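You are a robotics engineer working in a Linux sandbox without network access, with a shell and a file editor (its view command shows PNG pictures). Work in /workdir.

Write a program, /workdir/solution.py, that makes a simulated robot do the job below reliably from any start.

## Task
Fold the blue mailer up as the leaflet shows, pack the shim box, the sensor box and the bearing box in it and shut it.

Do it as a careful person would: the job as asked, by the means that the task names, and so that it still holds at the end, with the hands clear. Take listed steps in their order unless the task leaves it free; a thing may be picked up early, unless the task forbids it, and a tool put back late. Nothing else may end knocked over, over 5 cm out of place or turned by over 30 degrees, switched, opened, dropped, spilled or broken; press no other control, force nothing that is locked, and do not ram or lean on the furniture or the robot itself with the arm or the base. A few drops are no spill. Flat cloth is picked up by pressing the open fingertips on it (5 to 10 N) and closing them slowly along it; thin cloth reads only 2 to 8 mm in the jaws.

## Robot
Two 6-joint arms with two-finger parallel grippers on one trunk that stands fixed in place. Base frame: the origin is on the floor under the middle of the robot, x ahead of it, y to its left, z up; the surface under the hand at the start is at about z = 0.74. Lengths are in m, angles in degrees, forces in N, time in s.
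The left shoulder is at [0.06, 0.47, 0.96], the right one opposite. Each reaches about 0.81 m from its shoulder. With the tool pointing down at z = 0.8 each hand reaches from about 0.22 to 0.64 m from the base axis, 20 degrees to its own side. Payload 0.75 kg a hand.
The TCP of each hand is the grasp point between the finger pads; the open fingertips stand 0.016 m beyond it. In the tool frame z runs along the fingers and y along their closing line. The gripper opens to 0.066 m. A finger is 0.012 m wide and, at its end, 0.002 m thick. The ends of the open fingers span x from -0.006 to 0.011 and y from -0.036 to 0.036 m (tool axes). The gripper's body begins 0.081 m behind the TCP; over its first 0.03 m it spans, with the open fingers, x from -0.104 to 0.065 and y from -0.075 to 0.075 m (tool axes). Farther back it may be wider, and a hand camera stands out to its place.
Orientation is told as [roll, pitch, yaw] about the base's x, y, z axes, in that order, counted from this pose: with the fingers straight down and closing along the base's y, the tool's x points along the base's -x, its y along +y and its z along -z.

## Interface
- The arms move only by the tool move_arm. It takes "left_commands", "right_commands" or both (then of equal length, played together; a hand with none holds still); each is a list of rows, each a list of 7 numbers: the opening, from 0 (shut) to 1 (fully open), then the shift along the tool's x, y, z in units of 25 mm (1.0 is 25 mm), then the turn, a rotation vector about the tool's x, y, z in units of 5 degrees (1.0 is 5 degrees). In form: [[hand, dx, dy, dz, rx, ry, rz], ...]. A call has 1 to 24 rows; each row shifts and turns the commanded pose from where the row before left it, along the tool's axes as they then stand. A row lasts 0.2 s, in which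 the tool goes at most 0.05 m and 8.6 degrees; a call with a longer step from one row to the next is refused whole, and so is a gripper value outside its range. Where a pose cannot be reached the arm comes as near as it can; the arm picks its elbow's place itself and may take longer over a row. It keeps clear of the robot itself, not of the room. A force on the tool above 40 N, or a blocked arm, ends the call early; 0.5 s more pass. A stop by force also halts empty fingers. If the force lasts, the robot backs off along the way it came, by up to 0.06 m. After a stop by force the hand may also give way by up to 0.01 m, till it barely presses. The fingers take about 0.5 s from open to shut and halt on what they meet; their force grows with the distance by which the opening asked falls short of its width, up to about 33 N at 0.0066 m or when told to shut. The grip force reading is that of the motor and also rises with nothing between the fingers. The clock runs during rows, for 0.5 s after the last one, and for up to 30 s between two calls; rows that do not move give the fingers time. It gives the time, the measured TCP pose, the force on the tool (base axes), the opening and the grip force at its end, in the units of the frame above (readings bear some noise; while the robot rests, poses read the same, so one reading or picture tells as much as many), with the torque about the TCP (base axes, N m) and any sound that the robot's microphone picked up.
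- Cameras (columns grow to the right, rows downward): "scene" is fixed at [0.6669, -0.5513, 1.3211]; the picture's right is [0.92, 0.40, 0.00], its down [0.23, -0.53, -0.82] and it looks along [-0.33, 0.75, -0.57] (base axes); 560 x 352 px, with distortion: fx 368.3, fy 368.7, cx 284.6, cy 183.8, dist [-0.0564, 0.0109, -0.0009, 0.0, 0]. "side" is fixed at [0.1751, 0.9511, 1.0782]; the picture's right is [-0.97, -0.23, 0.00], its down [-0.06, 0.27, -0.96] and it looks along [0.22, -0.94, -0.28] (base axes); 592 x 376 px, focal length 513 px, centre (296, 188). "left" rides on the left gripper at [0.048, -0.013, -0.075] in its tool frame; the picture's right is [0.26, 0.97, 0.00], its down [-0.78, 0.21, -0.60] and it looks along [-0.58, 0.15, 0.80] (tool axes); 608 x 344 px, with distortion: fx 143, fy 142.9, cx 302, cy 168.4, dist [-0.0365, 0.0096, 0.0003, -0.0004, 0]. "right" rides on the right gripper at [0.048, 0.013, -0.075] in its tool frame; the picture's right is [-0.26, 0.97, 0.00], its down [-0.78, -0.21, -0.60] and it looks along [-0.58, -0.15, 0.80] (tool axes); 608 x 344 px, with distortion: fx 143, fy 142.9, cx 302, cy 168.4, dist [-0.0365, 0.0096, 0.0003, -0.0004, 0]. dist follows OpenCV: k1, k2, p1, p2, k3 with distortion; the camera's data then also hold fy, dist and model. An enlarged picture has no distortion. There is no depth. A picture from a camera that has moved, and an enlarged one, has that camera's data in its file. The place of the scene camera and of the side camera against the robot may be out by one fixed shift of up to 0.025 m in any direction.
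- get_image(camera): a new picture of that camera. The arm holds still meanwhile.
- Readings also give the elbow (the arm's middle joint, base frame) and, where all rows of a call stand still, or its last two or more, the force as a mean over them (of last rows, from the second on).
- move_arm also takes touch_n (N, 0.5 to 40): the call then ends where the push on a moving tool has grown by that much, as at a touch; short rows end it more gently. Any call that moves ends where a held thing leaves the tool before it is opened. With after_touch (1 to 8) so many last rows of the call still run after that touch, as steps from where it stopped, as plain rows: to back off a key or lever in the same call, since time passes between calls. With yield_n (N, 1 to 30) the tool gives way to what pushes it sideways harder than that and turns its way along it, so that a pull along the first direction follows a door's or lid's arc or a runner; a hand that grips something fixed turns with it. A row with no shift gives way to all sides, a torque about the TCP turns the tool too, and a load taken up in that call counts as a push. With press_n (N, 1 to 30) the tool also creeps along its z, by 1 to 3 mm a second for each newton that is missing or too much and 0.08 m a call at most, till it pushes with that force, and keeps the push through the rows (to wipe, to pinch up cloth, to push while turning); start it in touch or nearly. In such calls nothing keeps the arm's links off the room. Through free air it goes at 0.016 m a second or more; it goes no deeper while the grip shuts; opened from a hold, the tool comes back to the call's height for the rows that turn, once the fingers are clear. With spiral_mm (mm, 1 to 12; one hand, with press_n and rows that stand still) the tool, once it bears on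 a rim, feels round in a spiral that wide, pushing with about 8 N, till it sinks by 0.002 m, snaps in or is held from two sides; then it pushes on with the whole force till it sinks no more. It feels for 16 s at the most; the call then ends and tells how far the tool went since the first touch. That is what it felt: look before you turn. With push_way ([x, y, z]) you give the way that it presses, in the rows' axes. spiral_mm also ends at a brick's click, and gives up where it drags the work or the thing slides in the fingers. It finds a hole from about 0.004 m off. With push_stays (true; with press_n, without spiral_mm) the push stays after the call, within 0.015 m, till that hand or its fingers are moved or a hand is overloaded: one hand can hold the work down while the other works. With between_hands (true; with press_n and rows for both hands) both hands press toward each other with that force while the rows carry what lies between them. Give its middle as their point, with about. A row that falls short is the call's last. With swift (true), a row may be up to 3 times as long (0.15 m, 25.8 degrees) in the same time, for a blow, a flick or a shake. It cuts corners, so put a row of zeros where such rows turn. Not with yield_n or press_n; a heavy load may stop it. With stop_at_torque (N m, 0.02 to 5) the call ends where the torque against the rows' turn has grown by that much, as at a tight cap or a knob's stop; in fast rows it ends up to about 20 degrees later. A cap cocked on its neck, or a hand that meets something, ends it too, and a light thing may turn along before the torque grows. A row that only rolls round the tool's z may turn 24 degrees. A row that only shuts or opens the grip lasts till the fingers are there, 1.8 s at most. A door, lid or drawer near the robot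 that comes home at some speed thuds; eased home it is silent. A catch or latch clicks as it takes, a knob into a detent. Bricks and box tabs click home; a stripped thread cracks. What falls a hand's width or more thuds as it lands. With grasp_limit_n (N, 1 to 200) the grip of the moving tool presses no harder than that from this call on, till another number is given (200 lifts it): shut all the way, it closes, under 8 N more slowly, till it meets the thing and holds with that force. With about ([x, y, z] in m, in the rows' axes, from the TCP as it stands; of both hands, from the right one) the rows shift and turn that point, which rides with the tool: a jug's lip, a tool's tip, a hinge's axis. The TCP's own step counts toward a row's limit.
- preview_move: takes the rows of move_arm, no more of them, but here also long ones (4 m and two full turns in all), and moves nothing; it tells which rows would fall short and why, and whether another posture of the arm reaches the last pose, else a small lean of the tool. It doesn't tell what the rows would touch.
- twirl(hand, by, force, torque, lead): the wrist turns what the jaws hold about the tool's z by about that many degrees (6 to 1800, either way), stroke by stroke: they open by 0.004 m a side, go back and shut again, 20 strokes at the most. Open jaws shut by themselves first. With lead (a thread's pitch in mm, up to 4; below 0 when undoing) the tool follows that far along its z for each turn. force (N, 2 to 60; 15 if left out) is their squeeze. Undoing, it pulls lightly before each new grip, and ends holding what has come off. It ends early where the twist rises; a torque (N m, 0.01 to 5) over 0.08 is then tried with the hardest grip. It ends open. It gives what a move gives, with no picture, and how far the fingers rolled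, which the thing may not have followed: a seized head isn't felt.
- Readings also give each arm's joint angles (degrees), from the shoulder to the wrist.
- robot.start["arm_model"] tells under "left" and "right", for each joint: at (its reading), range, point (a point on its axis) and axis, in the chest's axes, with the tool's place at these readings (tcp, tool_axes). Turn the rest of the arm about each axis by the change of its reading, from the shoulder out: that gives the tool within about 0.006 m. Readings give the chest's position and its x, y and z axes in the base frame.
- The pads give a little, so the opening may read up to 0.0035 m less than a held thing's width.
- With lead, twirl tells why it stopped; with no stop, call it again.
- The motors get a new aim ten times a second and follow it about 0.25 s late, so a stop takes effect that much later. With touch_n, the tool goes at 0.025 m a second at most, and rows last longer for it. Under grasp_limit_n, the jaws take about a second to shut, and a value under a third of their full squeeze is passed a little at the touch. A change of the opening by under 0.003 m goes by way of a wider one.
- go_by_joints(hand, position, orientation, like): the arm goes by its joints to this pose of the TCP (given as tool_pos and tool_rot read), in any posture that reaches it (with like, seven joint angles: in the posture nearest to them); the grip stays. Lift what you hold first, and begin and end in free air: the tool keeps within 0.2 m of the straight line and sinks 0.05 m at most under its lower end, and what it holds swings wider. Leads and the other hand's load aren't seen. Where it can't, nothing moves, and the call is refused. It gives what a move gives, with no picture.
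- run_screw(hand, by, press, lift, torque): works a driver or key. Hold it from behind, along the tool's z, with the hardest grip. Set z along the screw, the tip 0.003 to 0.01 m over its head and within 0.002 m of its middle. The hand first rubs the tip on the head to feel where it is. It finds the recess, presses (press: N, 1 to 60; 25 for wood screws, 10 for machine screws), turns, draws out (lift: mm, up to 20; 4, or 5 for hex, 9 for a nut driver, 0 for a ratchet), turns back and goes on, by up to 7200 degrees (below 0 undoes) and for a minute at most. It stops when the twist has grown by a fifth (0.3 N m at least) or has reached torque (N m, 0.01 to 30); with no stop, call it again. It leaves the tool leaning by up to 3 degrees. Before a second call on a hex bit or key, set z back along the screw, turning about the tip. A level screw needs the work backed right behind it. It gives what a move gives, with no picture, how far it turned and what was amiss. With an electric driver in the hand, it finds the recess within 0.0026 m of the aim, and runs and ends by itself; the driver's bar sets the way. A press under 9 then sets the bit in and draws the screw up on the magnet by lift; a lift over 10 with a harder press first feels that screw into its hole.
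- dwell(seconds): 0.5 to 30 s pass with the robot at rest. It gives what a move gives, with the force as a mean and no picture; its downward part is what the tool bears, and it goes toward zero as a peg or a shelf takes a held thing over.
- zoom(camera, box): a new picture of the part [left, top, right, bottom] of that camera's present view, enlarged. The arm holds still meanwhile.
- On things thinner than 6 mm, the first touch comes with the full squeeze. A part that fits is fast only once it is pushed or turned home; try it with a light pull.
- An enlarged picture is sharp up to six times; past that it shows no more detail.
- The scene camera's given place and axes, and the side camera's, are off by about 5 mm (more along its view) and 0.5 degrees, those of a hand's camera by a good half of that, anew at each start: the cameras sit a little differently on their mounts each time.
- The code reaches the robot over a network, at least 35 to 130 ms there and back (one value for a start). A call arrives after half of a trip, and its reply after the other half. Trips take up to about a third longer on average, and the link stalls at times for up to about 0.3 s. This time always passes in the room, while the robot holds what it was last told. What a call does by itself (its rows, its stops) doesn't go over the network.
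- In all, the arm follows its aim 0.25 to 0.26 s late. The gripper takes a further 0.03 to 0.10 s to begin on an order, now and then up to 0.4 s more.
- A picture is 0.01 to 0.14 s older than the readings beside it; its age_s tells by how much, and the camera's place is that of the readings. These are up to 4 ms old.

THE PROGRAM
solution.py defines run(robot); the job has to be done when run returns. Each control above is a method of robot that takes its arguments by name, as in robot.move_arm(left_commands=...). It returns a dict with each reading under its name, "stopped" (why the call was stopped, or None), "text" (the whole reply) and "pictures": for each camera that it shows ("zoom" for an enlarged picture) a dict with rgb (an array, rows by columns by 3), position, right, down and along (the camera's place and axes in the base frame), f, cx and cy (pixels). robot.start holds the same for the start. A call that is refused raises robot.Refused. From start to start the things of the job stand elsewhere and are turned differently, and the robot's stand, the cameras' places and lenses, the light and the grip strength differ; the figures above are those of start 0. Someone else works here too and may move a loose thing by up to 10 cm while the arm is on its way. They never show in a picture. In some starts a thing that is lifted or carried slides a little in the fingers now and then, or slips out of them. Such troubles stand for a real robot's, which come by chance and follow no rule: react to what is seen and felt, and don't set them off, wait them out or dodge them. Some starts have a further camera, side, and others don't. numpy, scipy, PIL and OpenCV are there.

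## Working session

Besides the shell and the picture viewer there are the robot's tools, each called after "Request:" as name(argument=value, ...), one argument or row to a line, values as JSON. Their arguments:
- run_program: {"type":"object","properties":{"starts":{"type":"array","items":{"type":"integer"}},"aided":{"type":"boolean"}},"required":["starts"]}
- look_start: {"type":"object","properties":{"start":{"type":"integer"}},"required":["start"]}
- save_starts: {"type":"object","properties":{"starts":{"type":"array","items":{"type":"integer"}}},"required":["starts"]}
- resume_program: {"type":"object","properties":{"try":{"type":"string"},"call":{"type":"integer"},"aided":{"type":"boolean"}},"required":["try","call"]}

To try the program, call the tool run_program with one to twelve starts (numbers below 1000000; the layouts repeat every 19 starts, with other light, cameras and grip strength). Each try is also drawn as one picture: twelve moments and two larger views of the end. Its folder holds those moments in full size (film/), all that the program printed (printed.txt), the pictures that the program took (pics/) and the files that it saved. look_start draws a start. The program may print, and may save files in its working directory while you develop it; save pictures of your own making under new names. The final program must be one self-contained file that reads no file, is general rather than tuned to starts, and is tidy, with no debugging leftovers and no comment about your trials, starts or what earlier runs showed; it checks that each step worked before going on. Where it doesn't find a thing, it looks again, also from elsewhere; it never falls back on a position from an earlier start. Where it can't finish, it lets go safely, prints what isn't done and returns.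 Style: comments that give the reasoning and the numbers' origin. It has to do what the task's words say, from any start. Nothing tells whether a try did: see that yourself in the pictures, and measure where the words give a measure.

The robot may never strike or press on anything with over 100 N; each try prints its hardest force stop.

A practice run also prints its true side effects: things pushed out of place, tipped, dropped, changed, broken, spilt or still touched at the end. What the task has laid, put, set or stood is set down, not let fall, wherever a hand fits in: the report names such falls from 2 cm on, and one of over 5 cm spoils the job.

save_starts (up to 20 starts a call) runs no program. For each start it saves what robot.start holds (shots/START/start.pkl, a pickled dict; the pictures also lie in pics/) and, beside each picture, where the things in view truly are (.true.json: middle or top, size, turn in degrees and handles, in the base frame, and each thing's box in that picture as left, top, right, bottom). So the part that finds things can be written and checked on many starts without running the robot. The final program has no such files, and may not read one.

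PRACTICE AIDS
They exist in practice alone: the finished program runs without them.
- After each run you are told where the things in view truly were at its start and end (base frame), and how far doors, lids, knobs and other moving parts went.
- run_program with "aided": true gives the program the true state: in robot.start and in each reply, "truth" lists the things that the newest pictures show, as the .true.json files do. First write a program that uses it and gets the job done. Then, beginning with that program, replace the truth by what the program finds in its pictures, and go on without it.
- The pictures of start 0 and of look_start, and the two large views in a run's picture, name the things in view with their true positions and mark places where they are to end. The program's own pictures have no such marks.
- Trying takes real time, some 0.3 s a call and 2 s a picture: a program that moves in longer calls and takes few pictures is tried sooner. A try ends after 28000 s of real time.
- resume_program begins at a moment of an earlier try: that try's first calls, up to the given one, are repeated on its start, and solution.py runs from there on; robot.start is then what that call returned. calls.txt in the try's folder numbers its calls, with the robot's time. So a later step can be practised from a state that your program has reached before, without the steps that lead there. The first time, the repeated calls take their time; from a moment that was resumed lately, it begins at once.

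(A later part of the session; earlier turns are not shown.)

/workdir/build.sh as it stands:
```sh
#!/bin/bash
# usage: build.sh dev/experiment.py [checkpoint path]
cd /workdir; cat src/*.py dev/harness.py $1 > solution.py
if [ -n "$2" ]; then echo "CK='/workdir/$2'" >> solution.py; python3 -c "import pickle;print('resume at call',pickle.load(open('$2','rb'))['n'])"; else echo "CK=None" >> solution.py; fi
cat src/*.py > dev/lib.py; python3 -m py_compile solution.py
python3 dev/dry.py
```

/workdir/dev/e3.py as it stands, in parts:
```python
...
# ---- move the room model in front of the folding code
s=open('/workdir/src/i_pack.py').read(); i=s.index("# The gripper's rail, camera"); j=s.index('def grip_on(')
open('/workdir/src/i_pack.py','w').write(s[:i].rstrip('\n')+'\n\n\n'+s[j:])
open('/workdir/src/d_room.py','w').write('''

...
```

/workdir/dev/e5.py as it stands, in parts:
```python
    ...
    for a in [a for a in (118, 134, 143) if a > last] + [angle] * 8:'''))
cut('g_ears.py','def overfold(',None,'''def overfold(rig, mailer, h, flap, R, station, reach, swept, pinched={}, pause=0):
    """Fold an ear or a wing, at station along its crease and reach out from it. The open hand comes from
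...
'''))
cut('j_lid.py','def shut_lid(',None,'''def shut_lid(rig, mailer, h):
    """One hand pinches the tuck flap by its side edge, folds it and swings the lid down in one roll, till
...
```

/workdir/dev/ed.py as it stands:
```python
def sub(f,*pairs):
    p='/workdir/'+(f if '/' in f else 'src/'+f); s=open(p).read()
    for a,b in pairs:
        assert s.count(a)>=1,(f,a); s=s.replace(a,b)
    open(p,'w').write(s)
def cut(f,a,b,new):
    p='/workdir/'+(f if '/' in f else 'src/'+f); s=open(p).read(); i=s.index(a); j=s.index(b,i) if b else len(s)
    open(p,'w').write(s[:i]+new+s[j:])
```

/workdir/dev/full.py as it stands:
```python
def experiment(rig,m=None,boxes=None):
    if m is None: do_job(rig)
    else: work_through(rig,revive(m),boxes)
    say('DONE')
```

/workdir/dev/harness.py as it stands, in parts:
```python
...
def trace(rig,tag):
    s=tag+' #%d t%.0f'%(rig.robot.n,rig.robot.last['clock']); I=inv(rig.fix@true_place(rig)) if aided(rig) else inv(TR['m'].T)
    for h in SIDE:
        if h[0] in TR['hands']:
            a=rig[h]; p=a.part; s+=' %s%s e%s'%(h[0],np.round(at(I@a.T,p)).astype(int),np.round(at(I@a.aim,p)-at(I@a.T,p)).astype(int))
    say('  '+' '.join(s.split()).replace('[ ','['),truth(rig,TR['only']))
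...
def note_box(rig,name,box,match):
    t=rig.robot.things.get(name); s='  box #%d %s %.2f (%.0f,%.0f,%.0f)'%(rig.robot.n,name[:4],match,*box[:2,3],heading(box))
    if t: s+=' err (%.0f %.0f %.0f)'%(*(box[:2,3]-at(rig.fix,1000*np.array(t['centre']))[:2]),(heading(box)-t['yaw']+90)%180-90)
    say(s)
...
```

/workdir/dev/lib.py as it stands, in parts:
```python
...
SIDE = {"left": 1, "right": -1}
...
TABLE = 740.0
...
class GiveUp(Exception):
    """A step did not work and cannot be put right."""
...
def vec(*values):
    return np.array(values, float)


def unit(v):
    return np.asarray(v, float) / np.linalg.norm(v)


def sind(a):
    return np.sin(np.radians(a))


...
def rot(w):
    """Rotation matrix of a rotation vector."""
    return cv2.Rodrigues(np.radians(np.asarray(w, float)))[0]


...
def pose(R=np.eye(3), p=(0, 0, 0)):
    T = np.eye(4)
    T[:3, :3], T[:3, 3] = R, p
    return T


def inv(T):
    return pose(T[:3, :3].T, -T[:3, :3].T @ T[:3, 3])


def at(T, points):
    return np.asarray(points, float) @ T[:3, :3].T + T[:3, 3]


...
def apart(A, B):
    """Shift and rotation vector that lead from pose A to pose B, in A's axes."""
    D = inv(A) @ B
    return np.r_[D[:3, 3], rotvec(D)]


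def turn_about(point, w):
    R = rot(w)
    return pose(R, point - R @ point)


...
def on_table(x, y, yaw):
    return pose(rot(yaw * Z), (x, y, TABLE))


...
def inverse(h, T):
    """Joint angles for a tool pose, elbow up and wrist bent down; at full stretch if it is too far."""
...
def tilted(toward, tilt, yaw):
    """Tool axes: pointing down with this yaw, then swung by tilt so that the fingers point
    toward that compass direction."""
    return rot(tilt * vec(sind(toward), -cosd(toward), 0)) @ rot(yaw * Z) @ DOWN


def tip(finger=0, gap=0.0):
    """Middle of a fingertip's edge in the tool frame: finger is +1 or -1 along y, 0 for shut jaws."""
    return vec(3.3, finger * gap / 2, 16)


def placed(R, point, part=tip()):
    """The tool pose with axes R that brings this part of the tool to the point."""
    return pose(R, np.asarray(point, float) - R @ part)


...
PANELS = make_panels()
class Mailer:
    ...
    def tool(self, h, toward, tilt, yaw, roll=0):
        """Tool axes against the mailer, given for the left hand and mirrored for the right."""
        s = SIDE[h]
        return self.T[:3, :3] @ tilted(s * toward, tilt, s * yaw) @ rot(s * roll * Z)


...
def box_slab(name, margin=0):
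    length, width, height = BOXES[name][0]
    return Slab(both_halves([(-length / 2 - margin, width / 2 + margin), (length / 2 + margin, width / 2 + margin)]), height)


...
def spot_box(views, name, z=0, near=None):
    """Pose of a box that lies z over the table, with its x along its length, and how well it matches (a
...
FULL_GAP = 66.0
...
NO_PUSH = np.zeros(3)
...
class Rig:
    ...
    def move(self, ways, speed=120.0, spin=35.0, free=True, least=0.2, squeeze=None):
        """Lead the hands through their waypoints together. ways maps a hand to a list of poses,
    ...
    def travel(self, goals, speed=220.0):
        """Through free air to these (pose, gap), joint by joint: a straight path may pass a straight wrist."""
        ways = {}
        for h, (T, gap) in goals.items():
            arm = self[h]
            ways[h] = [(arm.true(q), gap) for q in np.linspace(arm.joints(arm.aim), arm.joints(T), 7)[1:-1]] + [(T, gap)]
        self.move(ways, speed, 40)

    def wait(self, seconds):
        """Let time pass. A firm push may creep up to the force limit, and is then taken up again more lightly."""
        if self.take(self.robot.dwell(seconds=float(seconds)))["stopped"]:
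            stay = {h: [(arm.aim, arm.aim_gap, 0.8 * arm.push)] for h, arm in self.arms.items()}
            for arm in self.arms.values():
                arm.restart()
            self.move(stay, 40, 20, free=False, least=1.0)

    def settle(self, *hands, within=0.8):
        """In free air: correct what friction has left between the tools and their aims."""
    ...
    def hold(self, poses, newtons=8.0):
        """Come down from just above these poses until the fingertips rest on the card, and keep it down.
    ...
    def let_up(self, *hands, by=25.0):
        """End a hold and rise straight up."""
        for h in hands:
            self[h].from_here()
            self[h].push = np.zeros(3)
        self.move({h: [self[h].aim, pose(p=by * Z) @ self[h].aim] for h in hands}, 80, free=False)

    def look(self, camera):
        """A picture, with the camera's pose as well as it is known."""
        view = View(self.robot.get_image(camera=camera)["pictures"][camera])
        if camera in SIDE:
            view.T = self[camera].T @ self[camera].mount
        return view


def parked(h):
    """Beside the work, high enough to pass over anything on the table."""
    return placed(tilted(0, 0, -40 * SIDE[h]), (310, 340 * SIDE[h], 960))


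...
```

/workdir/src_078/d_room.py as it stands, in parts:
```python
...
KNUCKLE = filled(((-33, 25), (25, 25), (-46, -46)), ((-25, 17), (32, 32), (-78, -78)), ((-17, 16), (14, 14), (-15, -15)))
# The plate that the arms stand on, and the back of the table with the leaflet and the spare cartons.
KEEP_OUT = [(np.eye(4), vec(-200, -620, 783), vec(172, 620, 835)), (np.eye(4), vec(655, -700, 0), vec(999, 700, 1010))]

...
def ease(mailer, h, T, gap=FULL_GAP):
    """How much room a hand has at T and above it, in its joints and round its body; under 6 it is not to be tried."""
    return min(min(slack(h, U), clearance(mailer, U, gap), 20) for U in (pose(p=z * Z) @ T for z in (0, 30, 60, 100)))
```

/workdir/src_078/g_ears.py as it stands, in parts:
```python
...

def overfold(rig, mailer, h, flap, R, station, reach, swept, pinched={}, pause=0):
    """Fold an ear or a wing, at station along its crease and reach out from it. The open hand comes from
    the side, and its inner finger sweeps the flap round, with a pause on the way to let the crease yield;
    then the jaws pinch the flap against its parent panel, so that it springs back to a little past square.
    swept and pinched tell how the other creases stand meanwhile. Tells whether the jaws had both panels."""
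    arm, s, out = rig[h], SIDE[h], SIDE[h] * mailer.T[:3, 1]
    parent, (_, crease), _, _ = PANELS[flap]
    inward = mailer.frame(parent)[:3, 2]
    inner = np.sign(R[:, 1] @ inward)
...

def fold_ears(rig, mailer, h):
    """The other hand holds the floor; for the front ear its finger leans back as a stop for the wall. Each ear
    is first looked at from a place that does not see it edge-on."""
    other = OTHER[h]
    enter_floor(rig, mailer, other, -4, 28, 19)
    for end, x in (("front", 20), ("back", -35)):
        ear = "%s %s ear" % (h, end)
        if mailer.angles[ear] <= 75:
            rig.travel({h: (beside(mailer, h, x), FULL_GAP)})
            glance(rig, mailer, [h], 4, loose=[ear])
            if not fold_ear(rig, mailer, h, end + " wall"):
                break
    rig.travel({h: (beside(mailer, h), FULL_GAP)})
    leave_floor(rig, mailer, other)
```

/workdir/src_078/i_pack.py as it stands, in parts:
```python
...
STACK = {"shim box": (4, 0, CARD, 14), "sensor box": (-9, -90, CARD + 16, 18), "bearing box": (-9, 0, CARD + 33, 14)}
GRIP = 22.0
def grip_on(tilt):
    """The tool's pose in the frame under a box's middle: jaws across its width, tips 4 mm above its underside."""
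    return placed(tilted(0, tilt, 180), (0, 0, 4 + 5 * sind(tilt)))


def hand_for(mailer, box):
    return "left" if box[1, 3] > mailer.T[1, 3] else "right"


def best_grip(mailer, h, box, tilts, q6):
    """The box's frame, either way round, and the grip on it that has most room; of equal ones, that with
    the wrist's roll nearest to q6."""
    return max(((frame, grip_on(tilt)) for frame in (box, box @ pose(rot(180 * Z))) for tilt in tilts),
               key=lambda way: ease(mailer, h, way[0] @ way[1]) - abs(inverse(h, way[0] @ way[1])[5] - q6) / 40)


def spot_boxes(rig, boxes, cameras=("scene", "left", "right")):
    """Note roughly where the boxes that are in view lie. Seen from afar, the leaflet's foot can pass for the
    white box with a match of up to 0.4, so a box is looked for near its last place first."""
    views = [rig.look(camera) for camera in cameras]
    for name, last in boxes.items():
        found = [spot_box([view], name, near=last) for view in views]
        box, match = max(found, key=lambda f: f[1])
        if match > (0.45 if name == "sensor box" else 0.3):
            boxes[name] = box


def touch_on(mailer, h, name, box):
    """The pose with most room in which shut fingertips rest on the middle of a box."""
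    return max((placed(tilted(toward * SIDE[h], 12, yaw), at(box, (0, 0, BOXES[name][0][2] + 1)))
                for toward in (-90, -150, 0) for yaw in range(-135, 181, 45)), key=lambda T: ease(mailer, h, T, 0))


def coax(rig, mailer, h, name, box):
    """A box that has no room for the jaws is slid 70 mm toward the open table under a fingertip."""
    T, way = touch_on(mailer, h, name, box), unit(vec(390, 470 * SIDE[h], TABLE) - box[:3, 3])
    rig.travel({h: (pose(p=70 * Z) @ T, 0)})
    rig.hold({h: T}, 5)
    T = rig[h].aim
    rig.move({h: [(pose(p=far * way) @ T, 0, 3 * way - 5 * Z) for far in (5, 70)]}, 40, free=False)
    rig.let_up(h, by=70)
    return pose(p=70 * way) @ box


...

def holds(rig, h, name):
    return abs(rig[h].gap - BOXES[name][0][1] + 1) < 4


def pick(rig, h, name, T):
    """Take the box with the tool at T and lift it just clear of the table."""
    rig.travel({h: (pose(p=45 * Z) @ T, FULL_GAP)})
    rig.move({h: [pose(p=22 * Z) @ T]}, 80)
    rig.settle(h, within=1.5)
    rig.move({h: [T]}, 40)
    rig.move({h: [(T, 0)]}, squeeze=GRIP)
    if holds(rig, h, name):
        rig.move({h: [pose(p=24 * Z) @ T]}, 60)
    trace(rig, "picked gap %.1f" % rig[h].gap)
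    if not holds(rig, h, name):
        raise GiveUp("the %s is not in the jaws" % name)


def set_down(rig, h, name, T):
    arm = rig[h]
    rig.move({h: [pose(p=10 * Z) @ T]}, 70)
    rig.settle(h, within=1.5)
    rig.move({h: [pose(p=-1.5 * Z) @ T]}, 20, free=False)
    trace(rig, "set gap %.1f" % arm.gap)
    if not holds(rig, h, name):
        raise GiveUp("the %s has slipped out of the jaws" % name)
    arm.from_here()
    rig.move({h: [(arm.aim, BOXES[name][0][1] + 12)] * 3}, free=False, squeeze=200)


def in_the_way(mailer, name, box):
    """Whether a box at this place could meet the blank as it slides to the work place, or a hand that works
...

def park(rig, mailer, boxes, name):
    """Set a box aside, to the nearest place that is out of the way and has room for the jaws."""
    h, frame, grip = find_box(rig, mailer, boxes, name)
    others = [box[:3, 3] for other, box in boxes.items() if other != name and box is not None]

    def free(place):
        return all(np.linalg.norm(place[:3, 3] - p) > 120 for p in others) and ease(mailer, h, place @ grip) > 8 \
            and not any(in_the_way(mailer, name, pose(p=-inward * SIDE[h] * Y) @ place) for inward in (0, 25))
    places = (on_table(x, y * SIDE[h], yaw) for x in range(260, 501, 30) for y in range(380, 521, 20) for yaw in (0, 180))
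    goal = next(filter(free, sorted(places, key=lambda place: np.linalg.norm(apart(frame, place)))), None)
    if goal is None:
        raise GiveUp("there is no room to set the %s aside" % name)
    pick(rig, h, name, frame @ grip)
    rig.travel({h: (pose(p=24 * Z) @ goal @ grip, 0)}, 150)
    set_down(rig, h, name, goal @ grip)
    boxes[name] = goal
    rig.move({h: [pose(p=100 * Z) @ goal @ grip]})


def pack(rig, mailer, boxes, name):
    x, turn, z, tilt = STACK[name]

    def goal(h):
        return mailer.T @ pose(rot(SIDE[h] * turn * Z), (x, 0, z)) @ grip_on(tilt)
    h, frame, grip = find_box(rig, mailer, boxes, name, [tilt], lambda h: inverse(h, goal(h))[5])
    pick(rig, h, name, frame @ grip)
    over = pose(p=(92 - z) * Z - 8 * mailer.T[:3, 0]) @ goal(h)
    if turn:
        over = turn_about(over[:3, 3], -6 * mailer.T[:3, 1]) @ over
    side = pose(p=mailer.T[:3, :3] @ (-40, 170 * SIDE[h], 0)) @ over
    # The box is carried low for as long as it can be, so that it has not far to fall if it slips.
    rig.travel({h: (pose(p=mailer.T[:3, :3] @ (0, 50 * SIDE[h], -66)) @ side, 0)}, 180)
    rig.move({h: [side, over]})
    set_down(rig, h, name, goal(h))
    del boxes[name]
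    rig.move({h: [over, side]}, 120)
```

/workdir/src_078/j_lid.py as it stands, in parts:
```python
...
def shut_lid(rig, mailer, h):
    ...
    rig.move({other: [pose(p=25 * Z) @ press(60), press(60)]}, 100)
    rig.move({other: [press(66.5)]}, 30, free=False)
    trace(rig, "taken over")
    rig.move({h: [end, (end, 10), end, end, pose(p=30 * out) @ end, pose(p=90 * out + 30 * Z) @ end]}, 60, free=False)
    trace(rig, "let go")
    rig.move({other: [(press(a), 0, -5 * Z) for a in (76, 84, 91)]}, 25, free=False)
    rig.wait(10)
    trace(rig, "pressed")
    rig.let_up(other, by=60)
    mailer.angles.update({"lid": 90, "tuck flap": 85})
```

```bash
cd /workdir/dev && cat ed.py && cat > e6.py <<'E'
from ed import *
cut('g_ears.py','def overfold(','def fold_ears(','''def overfold(rig, mailer, h, flap, R, station, reach, swept, pinched={}, dip=0):
    """Fold an ear or a wing, at station along its crease and reach out from it. The open hand comes from
    the side, and its inner finger sweeps the flap round; then the jaws pinch the flap against its parent
    panel, so that it springs back to a little past square. swept and pinched tell how the other creases
    stand meanwhile. With dip, the sweep begins that much lower, and pauses to let the crease yield.
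    Tells whether the jaws had both panels."""
    arm, s, out = rig[h], SIDE[h], SIDE[h] * mailer.T[:3, 1]
    parent, (_, crease), _, _ = PANELS[flap]
    inner = np.sign(R[:, 1] @ mailer.frame(parent)[:3, 2])

    def step(angle, pinch=False):
        frame = mailer.frame(flap, {flap: angle, **(pinched if pinch else swept)})
        radius, low = reach - min(angle / 10, 7), np.interp(angle, (20, 80), (dip, 0))
        gap = radius * sind(angle) + 5 if pinch else FULL_GAP
        push = angle / 40 * (-sind(angle) * out if pinch else frame[:3, 2])
        # The hand dips by turning about its camera, 140 mm back, which has no room to go lower.
        axes = rot(np.degrees(low / 140) * s * mailer.T[:3, 0]) @ R
        return placed(axes, at(frame, (station - low, crease + s * radius, -1)), tip(inner, gap)), gap, push
    start = placed(step(0)[0][:3, :3], at(mailer.frame(flap), (station - dip, crease + s * reach, -17)), tip(inner, FULL_GAP))
    rig.travel({h: (pose(p=60 * out + 60 * Z) @ start, FULL_GAP)})
    rig.move({h: [pose(p=30 * out) @ start, start]}, 100)
    arm.part = tip(inner, FULL_GAP)
    for angles in ((0, 20, 36), (50,)) if dip else ((0, 25, 50),):
        rig.move({h: [step(a) for a in angles]}, 35, free=False)
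        if dip:
            rig.wait(4)
            trace(rig, "paused")
    rig.move({h: [step(75), step(100)]}, 35, free=False)
    trace(rig, "swept")
    # A jammed flap holds the hand back by 25 mm or more.
    folded = arm.off < 15
    if folded:
        arm.part = tip()
        rig.move({h: [step(a, True) for a in (118, 140, 160, 175)]}, 25, free=False, least=0.6, squeeze=200)
        rig.wait(7)
        trace(rig, "held gap %.0f" % arm.gap)
        folded = 6 < arm.gap < 14       # two panels and the wedge between them
        rig.move({h: [step(a, True)[:2] + (NO_PUSH,) for a in (150, 125, 105, 90)]}, 40, free=False, least=0.4)
    else:
        rig.move({h: [step(50), step(20), (start, FULL_GAP, NO_PUSH)]}, 50, free=False)
        arm.part = tip()
    if folded:
        mailer.angles[flap] = 100
    away = pose(p=75 * out) @ arm.aim
    rig.move({h: [away, pose(p=40 * out + 40 * Z) @ away]}, 120)
    return folded


def fold_ear(rig, mailer, h, wall):
    """The pinch also puts the wall upright. Nothing backs the back wall: a quick push high on its ear
    would take it past upright, and the ear's corner would jam on the side flap."""
    end = np.sign(PANELS[wall][1][0])
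    R = mailer.tool(h, -88, 66, 2, 88) if end > 0 else mailer.tool(h, -88, 52, 2, -88)
    return overfold(rig, mailer, h, "%s %s ear" % (h, wall.split()[0]), R, 96.5 * end, 43,
                    {wall: 86}, {wall: 91}, 14.5 * (end > 0))


''')
sub('d_room.py',('''# The plate that the arms stand on, and the back of the table with the leaflet and the spare cartons.
KEEP_OUT = [(np.eye(4), vec(-200, -620, 783), vec(172, 620, 835)), (np.eye(4), vec(655, -700, 0), vec(999, 700, 1010))]''',
'''# The plate that the arms stand on, their shoulders, and the back of the table with the leaflet and the cartons.
KEEP_OUT = [(np.eye(4), vec(*low), vec(*high)) for low, high in (
    ((-200, -620, 783), (172, 620, 835)), ((0, 405, 835), (128, 535, 1020)), ((0, -535, 835), (128, -405, 1020)),
    ((655, -700, 0), (999, 700, 1010)))]'''))
cut('i_pack.py','def coax(','def holds(','''def coax(rig, mailer, h, name, box, shift):
    """Slide a box under a fingertip, where there is no room for the jaws. Returns its new frame."""
    T = touch_on(mailer, h, name, box)
    rig.travel({h: (pose(p=90 * Z) @ T, 0)})
    rig.hold({h: T}, 5)
    T = rig[h].aim
    rig.move({h: [(pose(p=t * shift) @ T, 0, 3 * unit(shift) - 5 * Z) for t in (0.1, 1)]}, 40, free=False)
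    rig.let_up(h, by=90)
    return pose(p=shift) @ box


def find_box(rig, mailer, boxes, name, tilts=(0, 14, 28), q6=lambda h: 0):
    """Bring a hand over the box, 100 mm above its grip, and measure the box from there. If it is not at its
    last place, the hands look over the table on both sides. Returns the hand, the box's frame and the grip."""
    lookouts = [on_table(x, y, 0) for y in (380, -360)[::-1 if name == "bearing box" else 1] for x in (330, 470)]
    for _ in range(10):
        if boxes[name] is None:
            if not lookouts:
                break
            h = hand_for(mailer, lookouts[0])
            rig.travel({h: (placed(tilted(0, 8, -90 * SIDE[h]), at(lookouts.pop(0), (0, 0, 260))), FULL_GAP)})
            spot_boxes(rig, boxes, ("scene", h), 0.15)
            continue
        h = hand_for(mailer, boxes[name])
        frame, grip = best_grip(mailer, h, boxes[name], tilts, q6(h))
        T = frame @ grip if ease(mailer, h, frame @ grip) > 6 else touch_on(mailer, h, name, frame)
        rig.travel({h: (pose(p=100 * Z) @ T, FULL_GAP)})
        view = rig.look(h)
        box, match = spot_box([view], name, near=frame)
        note_box(rig, name, box, match)
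        if match < 0.35:
            box, match = max((box, match), spot_box([view], name), key=lambda found: found[1])
        # Half under the robot's plate, a box matches by 0.2 only: then two looks must agree on its place.
        boxes[name] = box if match > 0.15 else None
        if match > 0.15 and np.linalg.norm(apart(frame, box)[:2]) < (45 if match > 0.35 else 6):
            frame, grip = best_grip(mailer, h, box, tilts, q6(h))
            if ease(mailer, h, frame @ grip) > 6:
                return h, frame, grip
            boxes[name] = coax(rig, mailer, h, name, box, 70 * unit(vec(390, 400 * SIDE[h], TABLE) - box[:3, 3]))
    raise GiveUp("the %s is not to be found" % name)


''')
cut('i_pack.py','def pick(','def set_down(','''def pick(rig, h, name, T):
    """Take the box with the tool at T and lift it just clear of the table. Tells whether the jaws hold it."""
    rig.travel({h: (pose(p=45 * Z) @ T, FULL_GAP)})
    rig.move({h: [pose(p=22 * Z) @ T]}, 80)
    rig.settle(h, within=1.5)
    rig.move({h: [T]}, 40, free=False)
    # A finger that lands on the box stays 12 mm high.
    if rig[h].off < 7:
        rig.move({h: [(T, 0)]}, squeeze=GRIP)
        if holds(rig, h, name):
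            rig.move({h: [pose(p=24 * Z) @ T]}, 60)
    trace(rig, "picked gap %.1f" % rig[h].gap)
    if holds(rig, h, name):
        return True
    rig.move({h: [(rig[h].aim, min(rig[h].gap + 12, FULL_GAP)), pose(p=45 * Z) @ T]}, 80, free=False, least=0.6, squeeze=200)
    return False


''')
cut('i_pack.py','def park(','ENDOFFILE','''def park(rig, mailer, boxes, name):
    """Set a box that is in the way aside, to the nearest place that is not and has room for the jaws.
    The table reaches to 510 mm on either side, or farther."""
    def free(place):
        return all(np.linalg.norm(place[:3, 3] - p) > 120 for p in others) and ease(mailer, h, place @ grip) > 8 \\
            and not any(in_the_way(mailer, name, pose(p=-inward * SIDE[h] * Y) @ place) for inward in (0, 25))
    for _ in range(4):
        h, frame, grip = find_box(rig, mailer, boxes, name)
        if not in_the_way(mailer, name, frame):
            rig.travel({h: (parked(h), FULL_GAP)})
            return
        others = [box[:3, 3] for other, box in boxes.items() if other != name and box is not None]
        places = (on_table(x, y * SIDE[h], yaw) for x in range(290, 501, 30) for y in range(380, 461, 20) for yaw in (0, 180))
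        goal = next(filter(free, sorted(places, key=lambda place: np.linalg.norm(apart(frame, place)))), None)
        if goal is None:
            raise GiveUp("there is no room to set the %s aside" % name)
        if pick(rig, h, name, frame @ grip):
            rig.travel({h: (pose(p=24 * Z) @ goal @ grip, 0)}, 150)
            set_down(rig, h, name, goal @ grip)
            boxes[name] = goal
            rig.move({h: [pose(p=100 * Z) @ goal @ grip]})
            return
    raise GiveUp("the %s cannot be gripped" % name)


def lies_inside(rig, mailer, h, name):
    """Tells whether the hand, above the mailer, sees the box in it. One that lies where the wings or the
    tuck flap will come down is slid to the middle."""
    box, match = spot_box([rig.look(h)], name, STACK[name][2], mailer.T)
    note_box(rig, name, box, match)
    box = pose(p=STACK[name][2] * Z) @ box
    x, y, _ = at(inv(mailer.T) @ box, box_slab(name).hull).T
    if match < 0.2 or abs(x.mean()) > 45 or abs(y.mean()) > 75:
        return False
    if x.min() < -54 or np.abs(y).max() > 72:
        coax(rig, mailer, h, name, box, at(mailer.T, (2, 0, STACK[name][2])) - box[:3, 3])
    return True


def pack(rig, mailer, boxes, name):
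    x, turn, z, tilt = STACK[name]

    def way_in(h):
        """The tool beside the mailer, over it and at the box's place in the stack."""
        goal = mailer.T @ pose(rot(SIDE[h] * turn * Z), (x, 0, z)) @ grip_on(tilt)
        over = pose(p=(97 - z) * Z - 8 * mailer.T[:3, 0]) @ goal
        if turn:
            over = turn_about(over[:3, 3], -6 * mailer.T[:3, 1]) @ over
        return pose(p=mailer.T[:3, :3] @ (-40, 170 * SIDE[h], 0)) @ over, over, goal
    if boxes[name] is None:
        # It has slipped on the way, and may have fallen in.
        side, over, _ = way_in("left")
        rig.travel({"left": (side, FULL_GAP)})
        rig.move({"left": [over]})
        if lies_inside(rig, mailer, "left", name):
            del boxes[name]
        rig.move({"left": [over, side]})
        if name not in boxes:
            return
    for _ in range(4):
        h, frame, grip = find_box(rig, mailer, boxes, name, [tilt], lambda h: inverse(h, way_in(h)[2])[5])
        if pick(rig, h, name, frame @ grip):
            break
    else:
        raise GiveUp("the %s cannot be gripped" % name)
    boxes[name] = None
    side, over, goal = way_in(h)
    # The box is carried low for as long as it can be, so that it has not far to fall if it slips.
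    rig.travel({h: (pose(p=mailer.T[:3, :3] @ (0, 50 * SIDE[h], -71)) @ side, 0)}, 180)
    rig.move({h: [side, over]})
    set_down(rig, h, name, goal)
    del boxes[name]
    rig.move({h: [over, (over, FULL_GAP)]})
    lies_inside(rig, mailer, h, name)
    rig.move({h: [over, side]})
''')
sub('i_pack.py',('''def spot_boxes(rig, boxes, cameras=("scene", "left", "right")):''','''def spot_boxes(rig, boxes, cameras=("scene", "left", "right"), least=0.3):'''),
('''if match > (0.45 if name == "sensor box" else 0.3):''','''if match > least + 0.15 * (name == "sensor box"):'''))
sub('j_lid.py',('''    rig.let_up(other, by=60)
''','''    # A lid that does not go down, or a mailer that has tipped, keeps the finger 13 mm or more from its aim.
    if rig[other].off > 9:
        raise GiveUp("the lid does not go down")
    rig.let_up(other, by=60)
'''))
E
cat >> ../src/i_pack.py <<'E'
ENDOFFILE
E
python3 e6.py; sed -i '/^ENDOFFILE$/d' ../src/i_pack.py; cd ..; ./build.sh dev/full.py | tail -3
```

```text
def sub(f,*pairs):
    p='/workdir/'+(f if '/' in f else 'src/'+f); s=open(p).read()
    for a,b in pairs:
        assert s.count(a)>=1,(f,a); s=s.replace(a,b)
    open(p,'w').write(s)
def cut(f,a,b,new):
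    p='/workdir/'+(f if '/' in f else 'src/'+f); s=open(p).read(); i=s.index(a); j=s.index(b,i) if b else len(s)
    open(p,'w').write(s[:i]+new+s[j:])
Done: the lid shut
DONE
dry: 893 s shift_blank:978 l tip+1/Lbe -3,tip+1/Lwing -3,tip+1/lid -3; shift_blank:978 r tip-1/Rout -3,tip+1/Rout -3; fork_out:1137 l f+1/Lfe -1,f+1/Lbe 3; overbend:1186 r rail/Rwing 3; fork_in:1128 l f+1/Lfe 1; enter_floor:1239 r f+1/F 2,f-1/F 2; enter_floor:1239 l f+1/F 2,f-1/F 2; roll_flap:1441 l rail/o_rail 9; roll_flap:1454 l f+1/Lbe 1,f+1/Lfe 4; roll_flap:1441 r rail/o_rail 9; roll_flap:1454 r f-1/Rbe 1,f-1/Rfe 4; pack:1690 l f+1/F 4; pick:1581 r rail/plate 10
```

```bash
cd /workdir/dev && python3 - <<'E'
from ed import *
sub('i_pack.py',('''            rig.travel({h: (parked(h), FULL_GAP)})
            return
        others''','''            return
        others'''),
('''    arm = rig[h]
    rig.move({h: [pose(p=10 * Z) @ T]}, 70)
    rig.settle(h, within=1.5)
    rig.move({h: [pose(p=-1.5 * Z) @ T]}, 20, free=False)
''','''    arm = rig[h]
    if holds(rig, h, name):
        rig.move({h: [pose(p=10 * Z) @ T]}, 70)
        rig.settle(h, within=1.5)
        rig.move({h: [pose(p=-1.5 * Z) @ T]}, 20, free=False)
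'''))
E
cd ..; ./build.sh dev/full.py | tail -2 | cut -c1-100
```

```text
DONE
dry: 893 s shift_blank:978 l tip+1/Lbe -3,tip+1/Lwing -3,tip+1/lid -3; shift_blank:978 r tip-1/Rout 
```

Request:
run_program(
  starts=[34,35,36,37,38,39,40,41,42,43,44,46],
  aided=true,
)

```text
start 34: the program ran to its end; ended at 1170 s after 637 calls; force stops 0; side effects: none; picture: runs/079_start34/film.png
truly, at the start (base frame, m): blue mailer middle [0.299, 0.033, 0.741], turned -93.0 degrees; shim box middle [0.495, 0.265, 0.748], turned 76.0 degrees; blue mailer inside top [0.303, 0.033, 0.743], turned -93.0 degrees; sensor box middle [0.241, 0.386, 0.748], turned -3.0 degrees; bearing box middle [0.371, -0.341, 0.748], turned 90.0 degrees; blue mailer right back ear middle [0.385, -0.086, 0.741], turned to 0.0 degrees (shut 90.0, open 0.0); blue mailer right outer wall middle [0.293, -0.097, 0.741], turned to -0.0 degrees (shut 90.0, open 0.0); blue mailer back wall middle [0.392, 0.029, 0.741], turned to -0.0 degrees (shut 90.0, open 0.0); blue mailer right wall top middle [0.291, -0.136, 0.741], turned to 0.0 degrees (shut 90.0, open 0.0); blue mailer right lid wing middle [0.478, -0.084, 0.741], turned to 0.0 degrees (shut 90.0, open 0.0); blue mailer right inner wall middle [0.289, -0.175, 0.741], turned to 0.0 degrees (shut 90.0, open 0.0); blue mailer lid middle [0.484, 0.025, 0.741], turned to -0.0 degrees (shut 90.0, open 0.0); blue mailer right front ear middle [0.202, -0.077, 0.741], turned to -0.0 degrees (shut 90.0, open 0.0); blue mailer front wall middle [0.207, 0.038, 0.741], turned to -0.0 degrees (shut 90.0, open 0.0); blue mailer left back ear middle [0.396, 0.144, 0.741], turned to 0.0 degrees (shut 90.0, open 0.0); blue mailer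 left inner wall middle [0.309, 0.242, 0.741], turned to 0.0 degrees (shut 90.0, open 0.0)
truly, at the end (base frame, m): blue mailer middle [0.397, 0.013, 0.741], turned -94.0 degrees; shim box middle [0.402, 0.012, 0.751], turned -5.0 degrees; blue mailer inside top [0.401, 0.013, 0.743], turned -94.0 degrees; sensor box middle [0.388, 0.013, 0.767], turned 86.0 degrees; bearing box middle [0.39, 0.015, 0.784], turned 176.0 degrees; blue mailer left wall top middle [0.404, 0.103, 0.815], turned to 80.7 degrees (shut 90.0, open 0.0); blue mailer right wall top middle [0.39, -0.077, 0.815], turned to 80.7 degrees (shut 90.0, open 0.0); blue mailer left front ear middle [0.368, 0.106, 0.779], turned to 89.7 degrees (shut 90.0, open 0.0); blue mailer left outer wall middle [0.404, 0.107, 0.778], turned to 89.7 degrees (shut 90.0, open 0.0); blue mailer left inner wall middle [0.403, 0.1, 0.78], turned to 98.7 degrees (shut 90.0, open 0.0); blue mailer right outer wall middle [0.389, -0.08, 0.778], turned to 89.7 degrees (shut 90.0, open 0.0); blue mailer left lid wing middle [0.41, 0.089, 0.786], turned to 102.2 degrees (shut 90.0, open 0.0); blue mailer right front ear middle [0.354, -0.074, 0.779], turned to 89.7 degrees (shut 90.0, open 0.0); blue mailer right inner wall middle [0.39, -0.073, 0.78], turned to 98.7 degrees (shut 90.0, open 0.0); blue mailer left back ear middle [0.437, 0.101, 0.778], turned to 89.5 degrees (shut 90.0, open 0.0); blue mailer right lid wing middle [0.398, -0.063, 0.786], turned to 102.1 degrees (shut 90.0, open 0.0)
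truly, parts that move: blue mailer right back ear turns from 90 (shut) to 0 (open) degrees: 0 at the start, -15.7 to 172 on the way, 89.5 at the end; blue mailer right outer wall turns from 90 (shut) to 0 (open) degrees: -0 at the start, -0 to 91.6 on the way, 89.7 at the end; blue mailer back wall turns from 90 (shut) to 0 (open) degrees: -0 at the start, -0 to 148.1 on the way, 87.1 at the end; blue mailer right wall top turns from 90 (shut) to 0 (open) degrees: 0 at the start, -1 to 93.7 on the way, 80.7 at the end; blue mailer right lid wing turns from 90 (shut) to 0 (open) degrees: 0 at the start, -0.1 to 172 on the way, 102.1 at the end; blue mailer right inner wall turns from 90 (shut) to 0 (open) degrees: 0 at the start, -0.1 to 108.5 on the way, 98.7 at the end; blue mailer lid turns from 90 (shut) to 0 (open) degrees: -0 at the start, -29.8 to 95.4 on the way, 95.4 at the end; blue mailer right front ear turns from 90 (shut) to 0 (open) degrees: -0 at the start, -33.6 to 172 on the way, 89.7 at the end
Done: the back wall raised
Done: the back wall upright
Done: the front wall raised
Done: the front wall upright
Done: the left ears in
Done: the right ears in
Done: the left wall latched
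Done: the right wall latched
Done: the shim box packed
Done: the sensor box packed
Done: the bearing box packed
Done: the left lid wing folded
Done: the right lid wing folded
Done: the lid shut

start 35: the program ran to its end; ended at 1065 s after 574 calls; force stops 0; side effects: none; picture: runs/079_start35/film.png
truly, at the start (base frame, m): blue mailer middle [0.25, 0.0, 0.741], turned -94.0 degrees; shim box middle [0.283, 0.337, 0.748], turned 78.0 degrees; blue mailer inside top [0.254, -0.001, 0.743], turned -94.0 degrees; sensor box middle [0.451, 0.325, 0.748], turned -135.0 degrees; bearing box middle [0.303, -0.337, 0.748], turned 179.0 degrees; blue mailer right back ear middle [0.334, -0.121, 0.741], turned to 0.0 degrees (shut 90.0, open 0.0); blue mailer back wall middle [0.343, -0.006, 0.741], turned to -0.0 degrees (shut 90.0, open 0.0); blue mailer right lid wing middle [0.427, -0.121, 0.741], turned to 0.0 degrees (shut 90.0, open 0.0); blue mailer right outer wall middle [0.242, -0.13, 0.741], turned to -0.0 degrees (shut 90.0, open 0.0); blue mailer lid middle [0.434, -0.012, 0.741], turned to -0.0 degrees (shut 90.0, open 0.0); blue mailer right wall top middle [0.239, -0.17, 0.741], turned to 0.0 degrees (shut 90.0, open 0.0); blue mailer right inner wall middle [0.236, -0.209, 0.741], turned to 0.0 degrees (shut 90.0, open 0.0); blue mailer right front ear middle [0.151, -0.109, 0.741], turned to -0.0 degrees (shut 90.0, open 0.0); blue mailer tuck flap middle [0.522, -0.018, 0.741], turned to -0.0 degrees (shut 90.0, open 0.0); blue mailer left back ear middle [0.349, 0.109, 0.741], turned to 0.0 degrees (shut 90.0, open 0.0); blue mailer left inner wall middle [0.264, 0.208, 0.741], turned to 0.0 degrees (shut 90.0, open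 0.0)
truly, at the end (base frame, m): blue mailer middle [0.385, 0.011, 0.741], turned -89.0 degrees; shim box middle [0.387, 0.013, 0.751], turned 1.0 degrees; blue mailer inside top [0.389, 0.011, 0.743], turned -89.0 degrees; sensor box middle [0.375, 0.011, 0.767], turned -89.0 degrees; bearing box middle [0.376, 0.011, 0.784], turned 1.0 degrees; blue mailer left wall top middle [0.383, 0.101, 0.815], turned to 80.9 degrees (shut 90.0, open 0.0); blue mailer right wall top middle [0.386, -0.079, 0.815], turned to 80.4 degrees (shut 90.0, open 0.0); blue mailer left lid wing middle [0.428, 0.088, 0.872], turned to 101.8 degrees (shut 90.0, open 0.0); blue mailer right lid wing middle [0.43, -0.064, 0.872], turned to 102.4 degrees (shut 90.0, open 0.0); blue mailer left front ear middle [0.349, 0.1, 0.779], turned to 89.5 degrees (shut 90.0, open 0.0); blue mailer right front ear middle [0.352, -0.08, 0.779], turned to 89.5 degrees (shut 90.0, open 0.0); blue mailer left outer wall middle [0.383, 0.104, 0.778], turned to 89.6 degrees (shut 90.0, open 0.0); blue mailer right outer wall middle [0.387, -0.083, 0.778], turned to 89.7 degrees (shut 90.0, open 0.0); blue mailer left inner wall middle [0.383, 0.097, 0.78], turned to 98.5 degrees (shut 90.0, open 0.0); blue mailer right inner wall middle [0.386, -0.075, 0.78], turned to 98.9 degrees (shut 90.0, open 0.0); blue mailer left back ear middle [0.417, 0.102, 0.778], turned to 89.5 degrees (shut 90.0, open 0.0)
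truly, parts that move: blue mailer right back ear turns from 90 (shut) to 0 (open) degrees: 0 at the start, -21.2 to 172 on the way, 89.5 at the end; blue mailer back wall turns from 90 (shut) to 0 (open) degrees: -0 at the start, -0 to 150 on the way, 86.1 at the end; blue mailer right lid wing turns from 90 (shut) to 0 (open) degrees: 0 at the start, -2 to 172 on the way, 102.4 at the end; blue mailer right outer wall turns from 90 (shut) to 0 (open) degrees: -0 at the start, -0 to 91.5 on the way, 89.7 at the end; blue mailer lid turns from 90 (shut) to 0 (open) degrees: -0 at the start, -34.5 to 1.2 on the way, -5.6 at the end; blue mailer right wall top turns from 90 (shut) to 0 (open) degrees: 0 at the start, -1.2 to 88.8 on the way, 80.4 at the end; blue mailer right inner wall turns from 90 (shut) to 0 (open) degrees: 0 at the start, -0.3 to 110.9 on the way, 98.9 at the end; blue mailer right front ear turns from 90 (shut) to 0 (open) degrees: -0 at the start, -34.7 to 172 on the way, 89.5 at the end
Done: the back wall raised
Done: the back wall upright
Done: the front wall raised
Done: the front wall upright
Done: the left ears in
Done: the right ears in
Done: the left wall latched
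Done: the right wall latched
Done: the shim box packed
Done: the sensor box packed
Done: the bearing box packed
Done: the left lid wing folded

start 36: the program ran to its end; ended at 1186 s after 649 calls; force stops 0; side effects: none; picture: runs/079_start36/film.png
truly, at the start (base frame, m): blue mailer middle [0.325, 0.024, 0.741], turned -119.0 degrees; shim box middle [0.375, 0.316, 0.748], turned 27.0 degrees; blue mailer inside top [0.329, 0.022, 0.743], turned -119.0 degrees; sensor box middle [0.57, 0.266, 0.748], turned 93.0 degrees; bearing box middle [0.338, -0.41, 0.748], turned 19.0 degrees; blue mailer right back ear middle [0.35, -0.121, 0.741], turned to 0.0 degrees (shut 90.0, open 0.0); blue mailer left wall top middle [0.407, 0.173, 0.741], turned to 0.0 degrees (shut 90.0, open 0.0); blue mailer left outer wall middle [0.387, 0.138, 0.741], turned to -0.0 degrees (shut 90.0, open 0.0); blue mailer left inner wall middle [0.425, 0.208, 0.741], turned to 0.0 degrees (shut 90.0, open 0.0); blue mailer left front ear middle [0.3, 0.169, 0.741], turned to -0.0 degrees (shut 90.0, open 0.0); blue mailer right outer wall middle [0.263, -0.09, 0.741], turned to -0.0 degrees (shut 90.0, open 0.0); blue mailer right wall top middle [0.244, -0.125, 0.741], turned to 0.0 degrees (shut 90.0, open 0.0); blue mailer right lid wing middle [0.434, -0.16, 0.741], turned to 0.0 degrees (shut 90.0, open 0.0); blue mailer back wall middle [0.407, -0.02, 0.741], turned to -0.0 degrees (shut 90.0, open 0.0); blue mailer right inner wall middle [0.225, -0.159, 0.741], turned to 0.0 degrees (shut 90.0, open 0.0); blue mailer left back ear middle [0.461, 0.082, 0.741], turned to 0.0 degrees (shut 90.0, open 0.0)
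truly, at the end (base frame, m): blue mailer middle [0.401, 0.003, 0.741], turned -95.0 degrees; shim box middle [0.404, 0.001, 0.751], turned 175.0 degrees; blue mailer inside top [0.405, 0.002, 0.743], turned -95.0 degrees; sensor box middle [0.391, 0.003, 0.767], turned -94.0 degrees; bearing box middle [0.391, 0.005, 0.784], turned 177.0 degrees; blue mailer left wall top middle [0.408, 0.092, 0.815], turned to 79.8 degrees (shut 90.0, open 0.0); blue mailer right wall top middle [0.394, -0.087, 0.815], turned to 81.4 degrees (shut 90.0, open 0.0); blue mailer left front ear middle [0.373, 0.095, 0.779], turned to 89.5 degrees (shut 90.0, open 0.0); blue mailer left outer wall middle [0.409, 0.096, 0.778], turned to 89.7 degrees (shut 90.0, open 0.0); blue mailer right front ear middle [0.359, -0.084, 0.779], turned to 89.8 degrees (shut 90.0, open 0.0); blue mailer right outer wall middle [0.394, -0.091, 0.778], turned to 89.7 degrees (shut 90.0, open 0.0); blue mailer left inner wall middle [0.408, 0.089, 0.78], turned to 99.5 degrees (shut 90.0, open 0.0); blue mailer left lid wing middle [0.411, 0.078, 0.786], turned to 101.7 degrees (shut 90.0, open 0.0); blue mailer right inner wall middle [0.394, -0.084, 0.78], turned to 98.0 degrees (shut 90.0, open 0.0); blue mailer right lid wing middle [0.399, -0.074, 0.786], turned to 102.1 degrees (shut 90.0, open 0.0); blue mailer left back ear middle [0.44, 0.09, 0.777], turned to 89.5 degrees (shut 90.0, open 0.0)
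truly, parts that move: blue mailer right back ear turns from 90 (shut) to 0 (open) degrees: 0 at the start, -18.5 to 172 on the way, 89.5 at the end; blue mailer left wall top turns from 90 (shut) to 0 (open) degrees: 0 at the start, -1.3 to 94.4 on the way, 79.8 at the end; blue mailer left outer wall turns from 90 (shut) to 0 (open) degrees: -0 at the start, -0.1 to 91.6 on the way, 89.7 at the end; blue mailer left inner wall turns from 90 (shut) to 0 (open) degrees: 0 at the start, 0 to 110.6 on the way, 99.5 at the end; blue mailer left front ear turns from 90 (shut) to 0 (open) degrees: -0 at the start, -28.2 to 172 on the way, 89.5 at the end; blue mailer right outer wall turns from 90 (shut) to 0 (open) degrees: -0 at the start, -0 to 91.6 on the way, 89.7 at the end; blue mailer right wall top turns from 90 (shut) to 0 (open) degrees: 0 at the start, -1.6 to 93.9 on the way, 81.4 at the end; blue mailer right lid wing turns from 90 (shut) to 0 (open) degrees: 0 at the start, 0 to 172 on the way, 102.1 at the end
Done: the back wall raised
Done: the back wall upright
Done: the front wall raised
On the way to the front wall upright: a move was stopped: out of reach
Done: the front wall upright
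Done: the left ears in
Done: the right ears in
Done: the left wall latched
Done: the right wall latched
Done: the shim box packed
Done: the sensor box packed
Done: the bearing box packed
Done: the left lid wing folded
Done: the right lid wing folded
Done: the lid shut

start 37: the program ran to its end; ended at 946 s after 545 calls; force stops 0; side effects: none; picture: runs/079_start37/film.png
truly, at the start (base frame, m): blue mailer middle [0.314, -0.028, 0.741], turned -107.0 degrees; shim box middle [0.276, 0.217, 0.748], turned -167.0 degrees; blue mailer inside top [0.318, -0.029, 0.743], turned -107.0 degrees; sensor box middle [0.442, 0.291, 0.748], turned 47.0 degrees; bearing box middle [0.443, -0.356, 0.748], turned -94.0 degrees; blue mailer left wall top middle [0.363, 0.135, 0.741], turned to 0.0 degrees (shut 90.0, open 0.0); blue mailer left inner wall middle [0.374, 0.173, 0.741], turned to 0.0 degrees (shut 90.0, open 0.0); blue mailer left outer wall middle [0.351, 0.097, 0.741], turned to -0.0 degrees (shut 90.0, open 0.0); blue mailer left back ear middle [0.435, 0.057, 0.741], turned to 0.0 degrees (shut 90.0, open 0.0); blue mailer left front ear middle [0.259, 0.109, 0.741], turned to -0.0 degrees (shut 90.0, open 0.0); blue mailer left lid wing middle [0.522, 0.024, 0.741], turned to 0.0 degrees (shut 90.0, open 0.0); blue mailer back wall middle [0.404, -0.054, 0.741], turned to -0.0 degrees (shut 90.0, open 0.0); blue mailer right back ear middle [0.369, -0.164, 0.741], turned to 0.0 degrees (shut 90.0, open 0.0); blue mailer right outer wall middle [0.277, -0.152, 0.741], turned to -0.0 degrees (shut 90.0, open 0.0); blue mailer right wall top middle [0.266, -0.191, 0.741], turned to 0.0 degrees (shut 90.0, open 0.0); blue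 mailer front wall middle [0.225, -0.001, 0.741], turned to -0.0 degrees (shut 90.0, open 0.0)
truly, at the end (base frame, m): blue mailer middle [0.418, 0.003, 0.741], turned -93.0 degrees; shim box middle [0.424, 0.004, 0.751], turned -3.0 degrees; blue mailer inside top [0.422, 0.003, 0.743], turned -93.0 degrees; sensor box middle [0.532, 0.226, 0.748], turned 54.0 degrees; bearing box middle [0.443, -0.437, 0.748], turned -179.0 degrees; blue mailer right wall top middle [0.413, -0.087, 0.815], turned to 79.1 degrees (shut 90.0, open 0.0); blue mailer left wall top middle [0.422, 0.094, 0.815], turned to 79.0 degrees (shut 90.0, open 0.0); blue mailer right lid wing middle [0.496, -0.11, 0.865], turned to 1.0 degrees (shut 90.0, open 0.0); blue mailer left lid wing middle [0.506, 0.109, 0.865], turned to 0.9 degrees (shut 90.0, open 0.0); blue mailer right front ear middle [0.378, -0.085, 0.779], turned to 89.5 degrees (shut 90.0, open 0.0); blue mailer right outer wall middle [0.413, -0.09, 0.778], turned to 89.7 degrees (shut 90.0, open 0.0); blue mailer left front ear middle [0.386, 0.095, 0.779], turned to 89.5 degrees (shut 90.0, open 0.0); blue mailer right inner wall middle [0.414, -0.083, 0.78], turned to 100.2 degrees (shut 90.0, open 0.0); blue mailer left outer wall middle [0.422, 0.097, 0.778], turned to 89.7 degrees (shut 90.0, open 0.0); blue mailer left inner wall middle [0.422, 0.09, 0.78], turned to 100.3 degrees (shut 90.0, open 0.0); blue mailer right back ear middle [0.448, -0.088, 0.779], turned to 89.5 degrees (shut 90.0, open 0.0)
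truly, parts that move: blue mailer left wall top turns from 90 (shut) to 0 (open) degrees: 0 at the start, -1.3 to 87.3 on the way, 79 at the end; blue mailer left inner wall turns from 90 (shut) to 0 (open) degrees: 0 at the start, -0.1 to 110.7 on the way, 100.3 at the end; blue mailer left outer wall turns from 90 (shut) to 0 (open) degrees: -0 at the start, -0.1 to 92.1 on the way, 89.7 at the end; blue mailer left back ear turns from 90 (shut) to 0 (open) degrees: 0 at the start, -31.1 to 172 on the way, 89.5 at the end; blue mailer left front ear turns from 90 (shut) to 0 (open) degrees: -0 at the start, -27.8 to 172 on the way, 89.5 at the end; blue mailer left lid wing turns from 90 (shut) to 0 (open) degrees: 0 at the start, -12.5 to 5.9 on the way, 0.9 at the end; blue mailer back wall turns from 90 (shut) to 0 (open) degrees: -0 at the start, -0 to 149 on the way, 83.9 at the end; blue mailer right back ear turns from 90 (shut) to 0 (open) degrees: 0 at the start, -18.3 to 172 on the way, 89.5 at the end
On the way to the back wall raised: the right hand cannot reach [ 656. -239.  864.]
Done: the back wall raised
Done: the back wall upright
Done: the front wall raised
Done: the front wall upright
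Done: the left ears in
Done: the right ears in
Done: the left wall latched
Done: the right wall latched
Done: the shim box packed
On the way to the sensor box packed: the right hand cannot reach [ 644. -190.  880.]
On the way to the sensor box packed: the right hand cannot reach [ 644. -190.  880.]
On the way to the sensor box packed: the right hand cannot reach [ 644. -191.  880.]

start 38: the program ran to its end; ended at 1137 s after 609 calls; force stops 0; side effects: none; picture: runs/079_start38/film.png
truly, at the start (base frame, m): blue mailer middle [0.278, 0.151, 0.741], turned -111.0 degrees; shim box middle [0.313, 0.445, 0.748], turned -25.0 degrees; blue mailer inside top [0.282, 0.15, 0.743], turned -111.0 degrees; sensor box middle [0.457, 0.401, 0.748], turned 153.0 degrees; bearing box middle [0.5, -0.195, 0.748], turned -167.0 degrees; blue mailer right outer wall middle [0.232, 0.03, 0.741], turned to -0.0 degrees (shut 90.0, open 0.0); blue mailer right back ear middle [0.323, 0.011, 0.741], turned to 0.0 degrees (shut 90.0, open 0.0); blue mailer right wall top middle [0.218, -0.008, 0.741], turned to 0.0 degrees (shut 90.0, open 0.0); blue mailer back wall middle [0.365, 0.118, 0.741], turned to -0.0 degrees (shut 90.0, open 0.0); blue mailer right inner wall middle [0.204, -0.044, 0.741], turned to 0.0 degrees (shut 90.0, open 0.0); blue mailer right front ear middle [0.151, 0.076, 0.741], turned to -0.0 degrees (shut 90.0, open 0.0); blue mailer right lid wing middle [0.411, -0.016, 0.741], turned to 0.0 degrees (shut 90.0, open 0.0); blue mailer front wall middle [0.191, 0.184, 0.741], turned to -0.0 degrees (shut 90.0, open 0.0); blue mailer lid middle [0.45, 0.086, 0.741], turned to -0.0 degrees (shut 90.0, open 0.0); blue mailer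 left wall top middle [0.338, 0.31, 0.741], turned to 0.0 degrees (shut 90.0, open 0.0); blue mailer left inner wall middle [0.352, 0.347, 0.741], turned to 0.0 degrees (shut 90.0, open 0.0)
truly, at the end (base frame, m): blue mailer middle [0.411, -0.004, 0.741], turned -88.0 degrees; shim box middle [0.419, -0.007, 0.751], turned -178.0 degrees; blue mailer inside top [0.415, -0.004, 0.743], turned -88.0 degrees; sensor box middle [0.402, -0.003, 0.767], turned -88.0 degrees; bearing box middle [0.401, -0.003, 0.784], turned 2.0 degrees; blue mailer right wall top middle [0.415, -0.094, 0.815], turned to 80.6 degrees (shut 90.0, open 0.0); blue mailer left wall top middle [0.407, 0.086, 0.815], turned to 80.8 degrees (shut 90.0, open 0.0); blue mailer right front ear middle [0.379, -0.095, 0.779], turned to 89.5 degrees (shut 90.0, open 0.0); blue mailer left front ear middle [0.372, 0.085, 0.779], turned to 89.5 degrees (shut 90.0, open 0.0); blue mailer right outer wall middle [0.415, -0.097, 0.778], turned to 89.7 degrees (shut 90.0, open 0.0); blue mailer left outer wall middle [0.407, 0.089, 0.778], turned to 89.7 degrees (shut 90.0, open 0.0); blue mailer right inner wall middle [0.415, -0.09, 0.78], turned to 98.8 degrees (shut 90.0, open 0.0); blue mailer left inner wall middle [0.407, 0.082, 0.78], turned to 98.6 degrees (shut 90.0, open 0.0); blue mailer right lid wing middle [0.419, -0.08, 0.786], turned to 101.9 degrees (shut 90.0, open 0.0); blue mailer left lid wing middle [0.412, 0.073, 0.786], turned to 102.0 degrees (shut 90.0, open 0.0); blue mailer right back ear middle [0.447, -0.093, 0.777], turned to 89.5 degrees (shut 90.0, open 0.0)
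truly, parts that move: blue mailer right outer wall turns from 90 (shut) to 0 (open) degrees: -0 at the start, -0 to 91.5 on the way, 89.7 at the end; blue mailer right back ear turns from 90 (shut) to 0 (open) degrees: 0 at the start, -20 to 172 on the way, 89.5 at the end; blue mailer right wall top turns from 90 (shut) to 0 (open) degrees: 0 at the start, -1.2 to 94.2 on the way, 80.6 at the end; blue mailer back wall turns from 90 (shut) to 0 (open) degrees: -0 at the start, -0 to 149.5 on the way, 88.8 at the end; blue mailer right inner wall turns from 90 (shut) to 0 (open) degrees: 0 at the start, -0.1 to 109.1 on the way, 98.8 at the end; blue mailer right front ear turns from 90 (shut) to 0 (open) degrees: -0 at the start, -33.6 to 172 on the way, 89.5 at the end; blue mailer right lid wing turns from 90 (shut) to 0 (open) degrees: 0 at the start, 0 to 172 on the way, 101.9 at the end; blue mailer front wall turns from 90 (shut) to 0 (open) degrees: -0 at the start, -0 to 148.5 on the way, 83.4 at the end
Done: the back wall raised
Done: the back wall upright
Done: the front wall raised
Done: the front wall upright
Done: the left ears in
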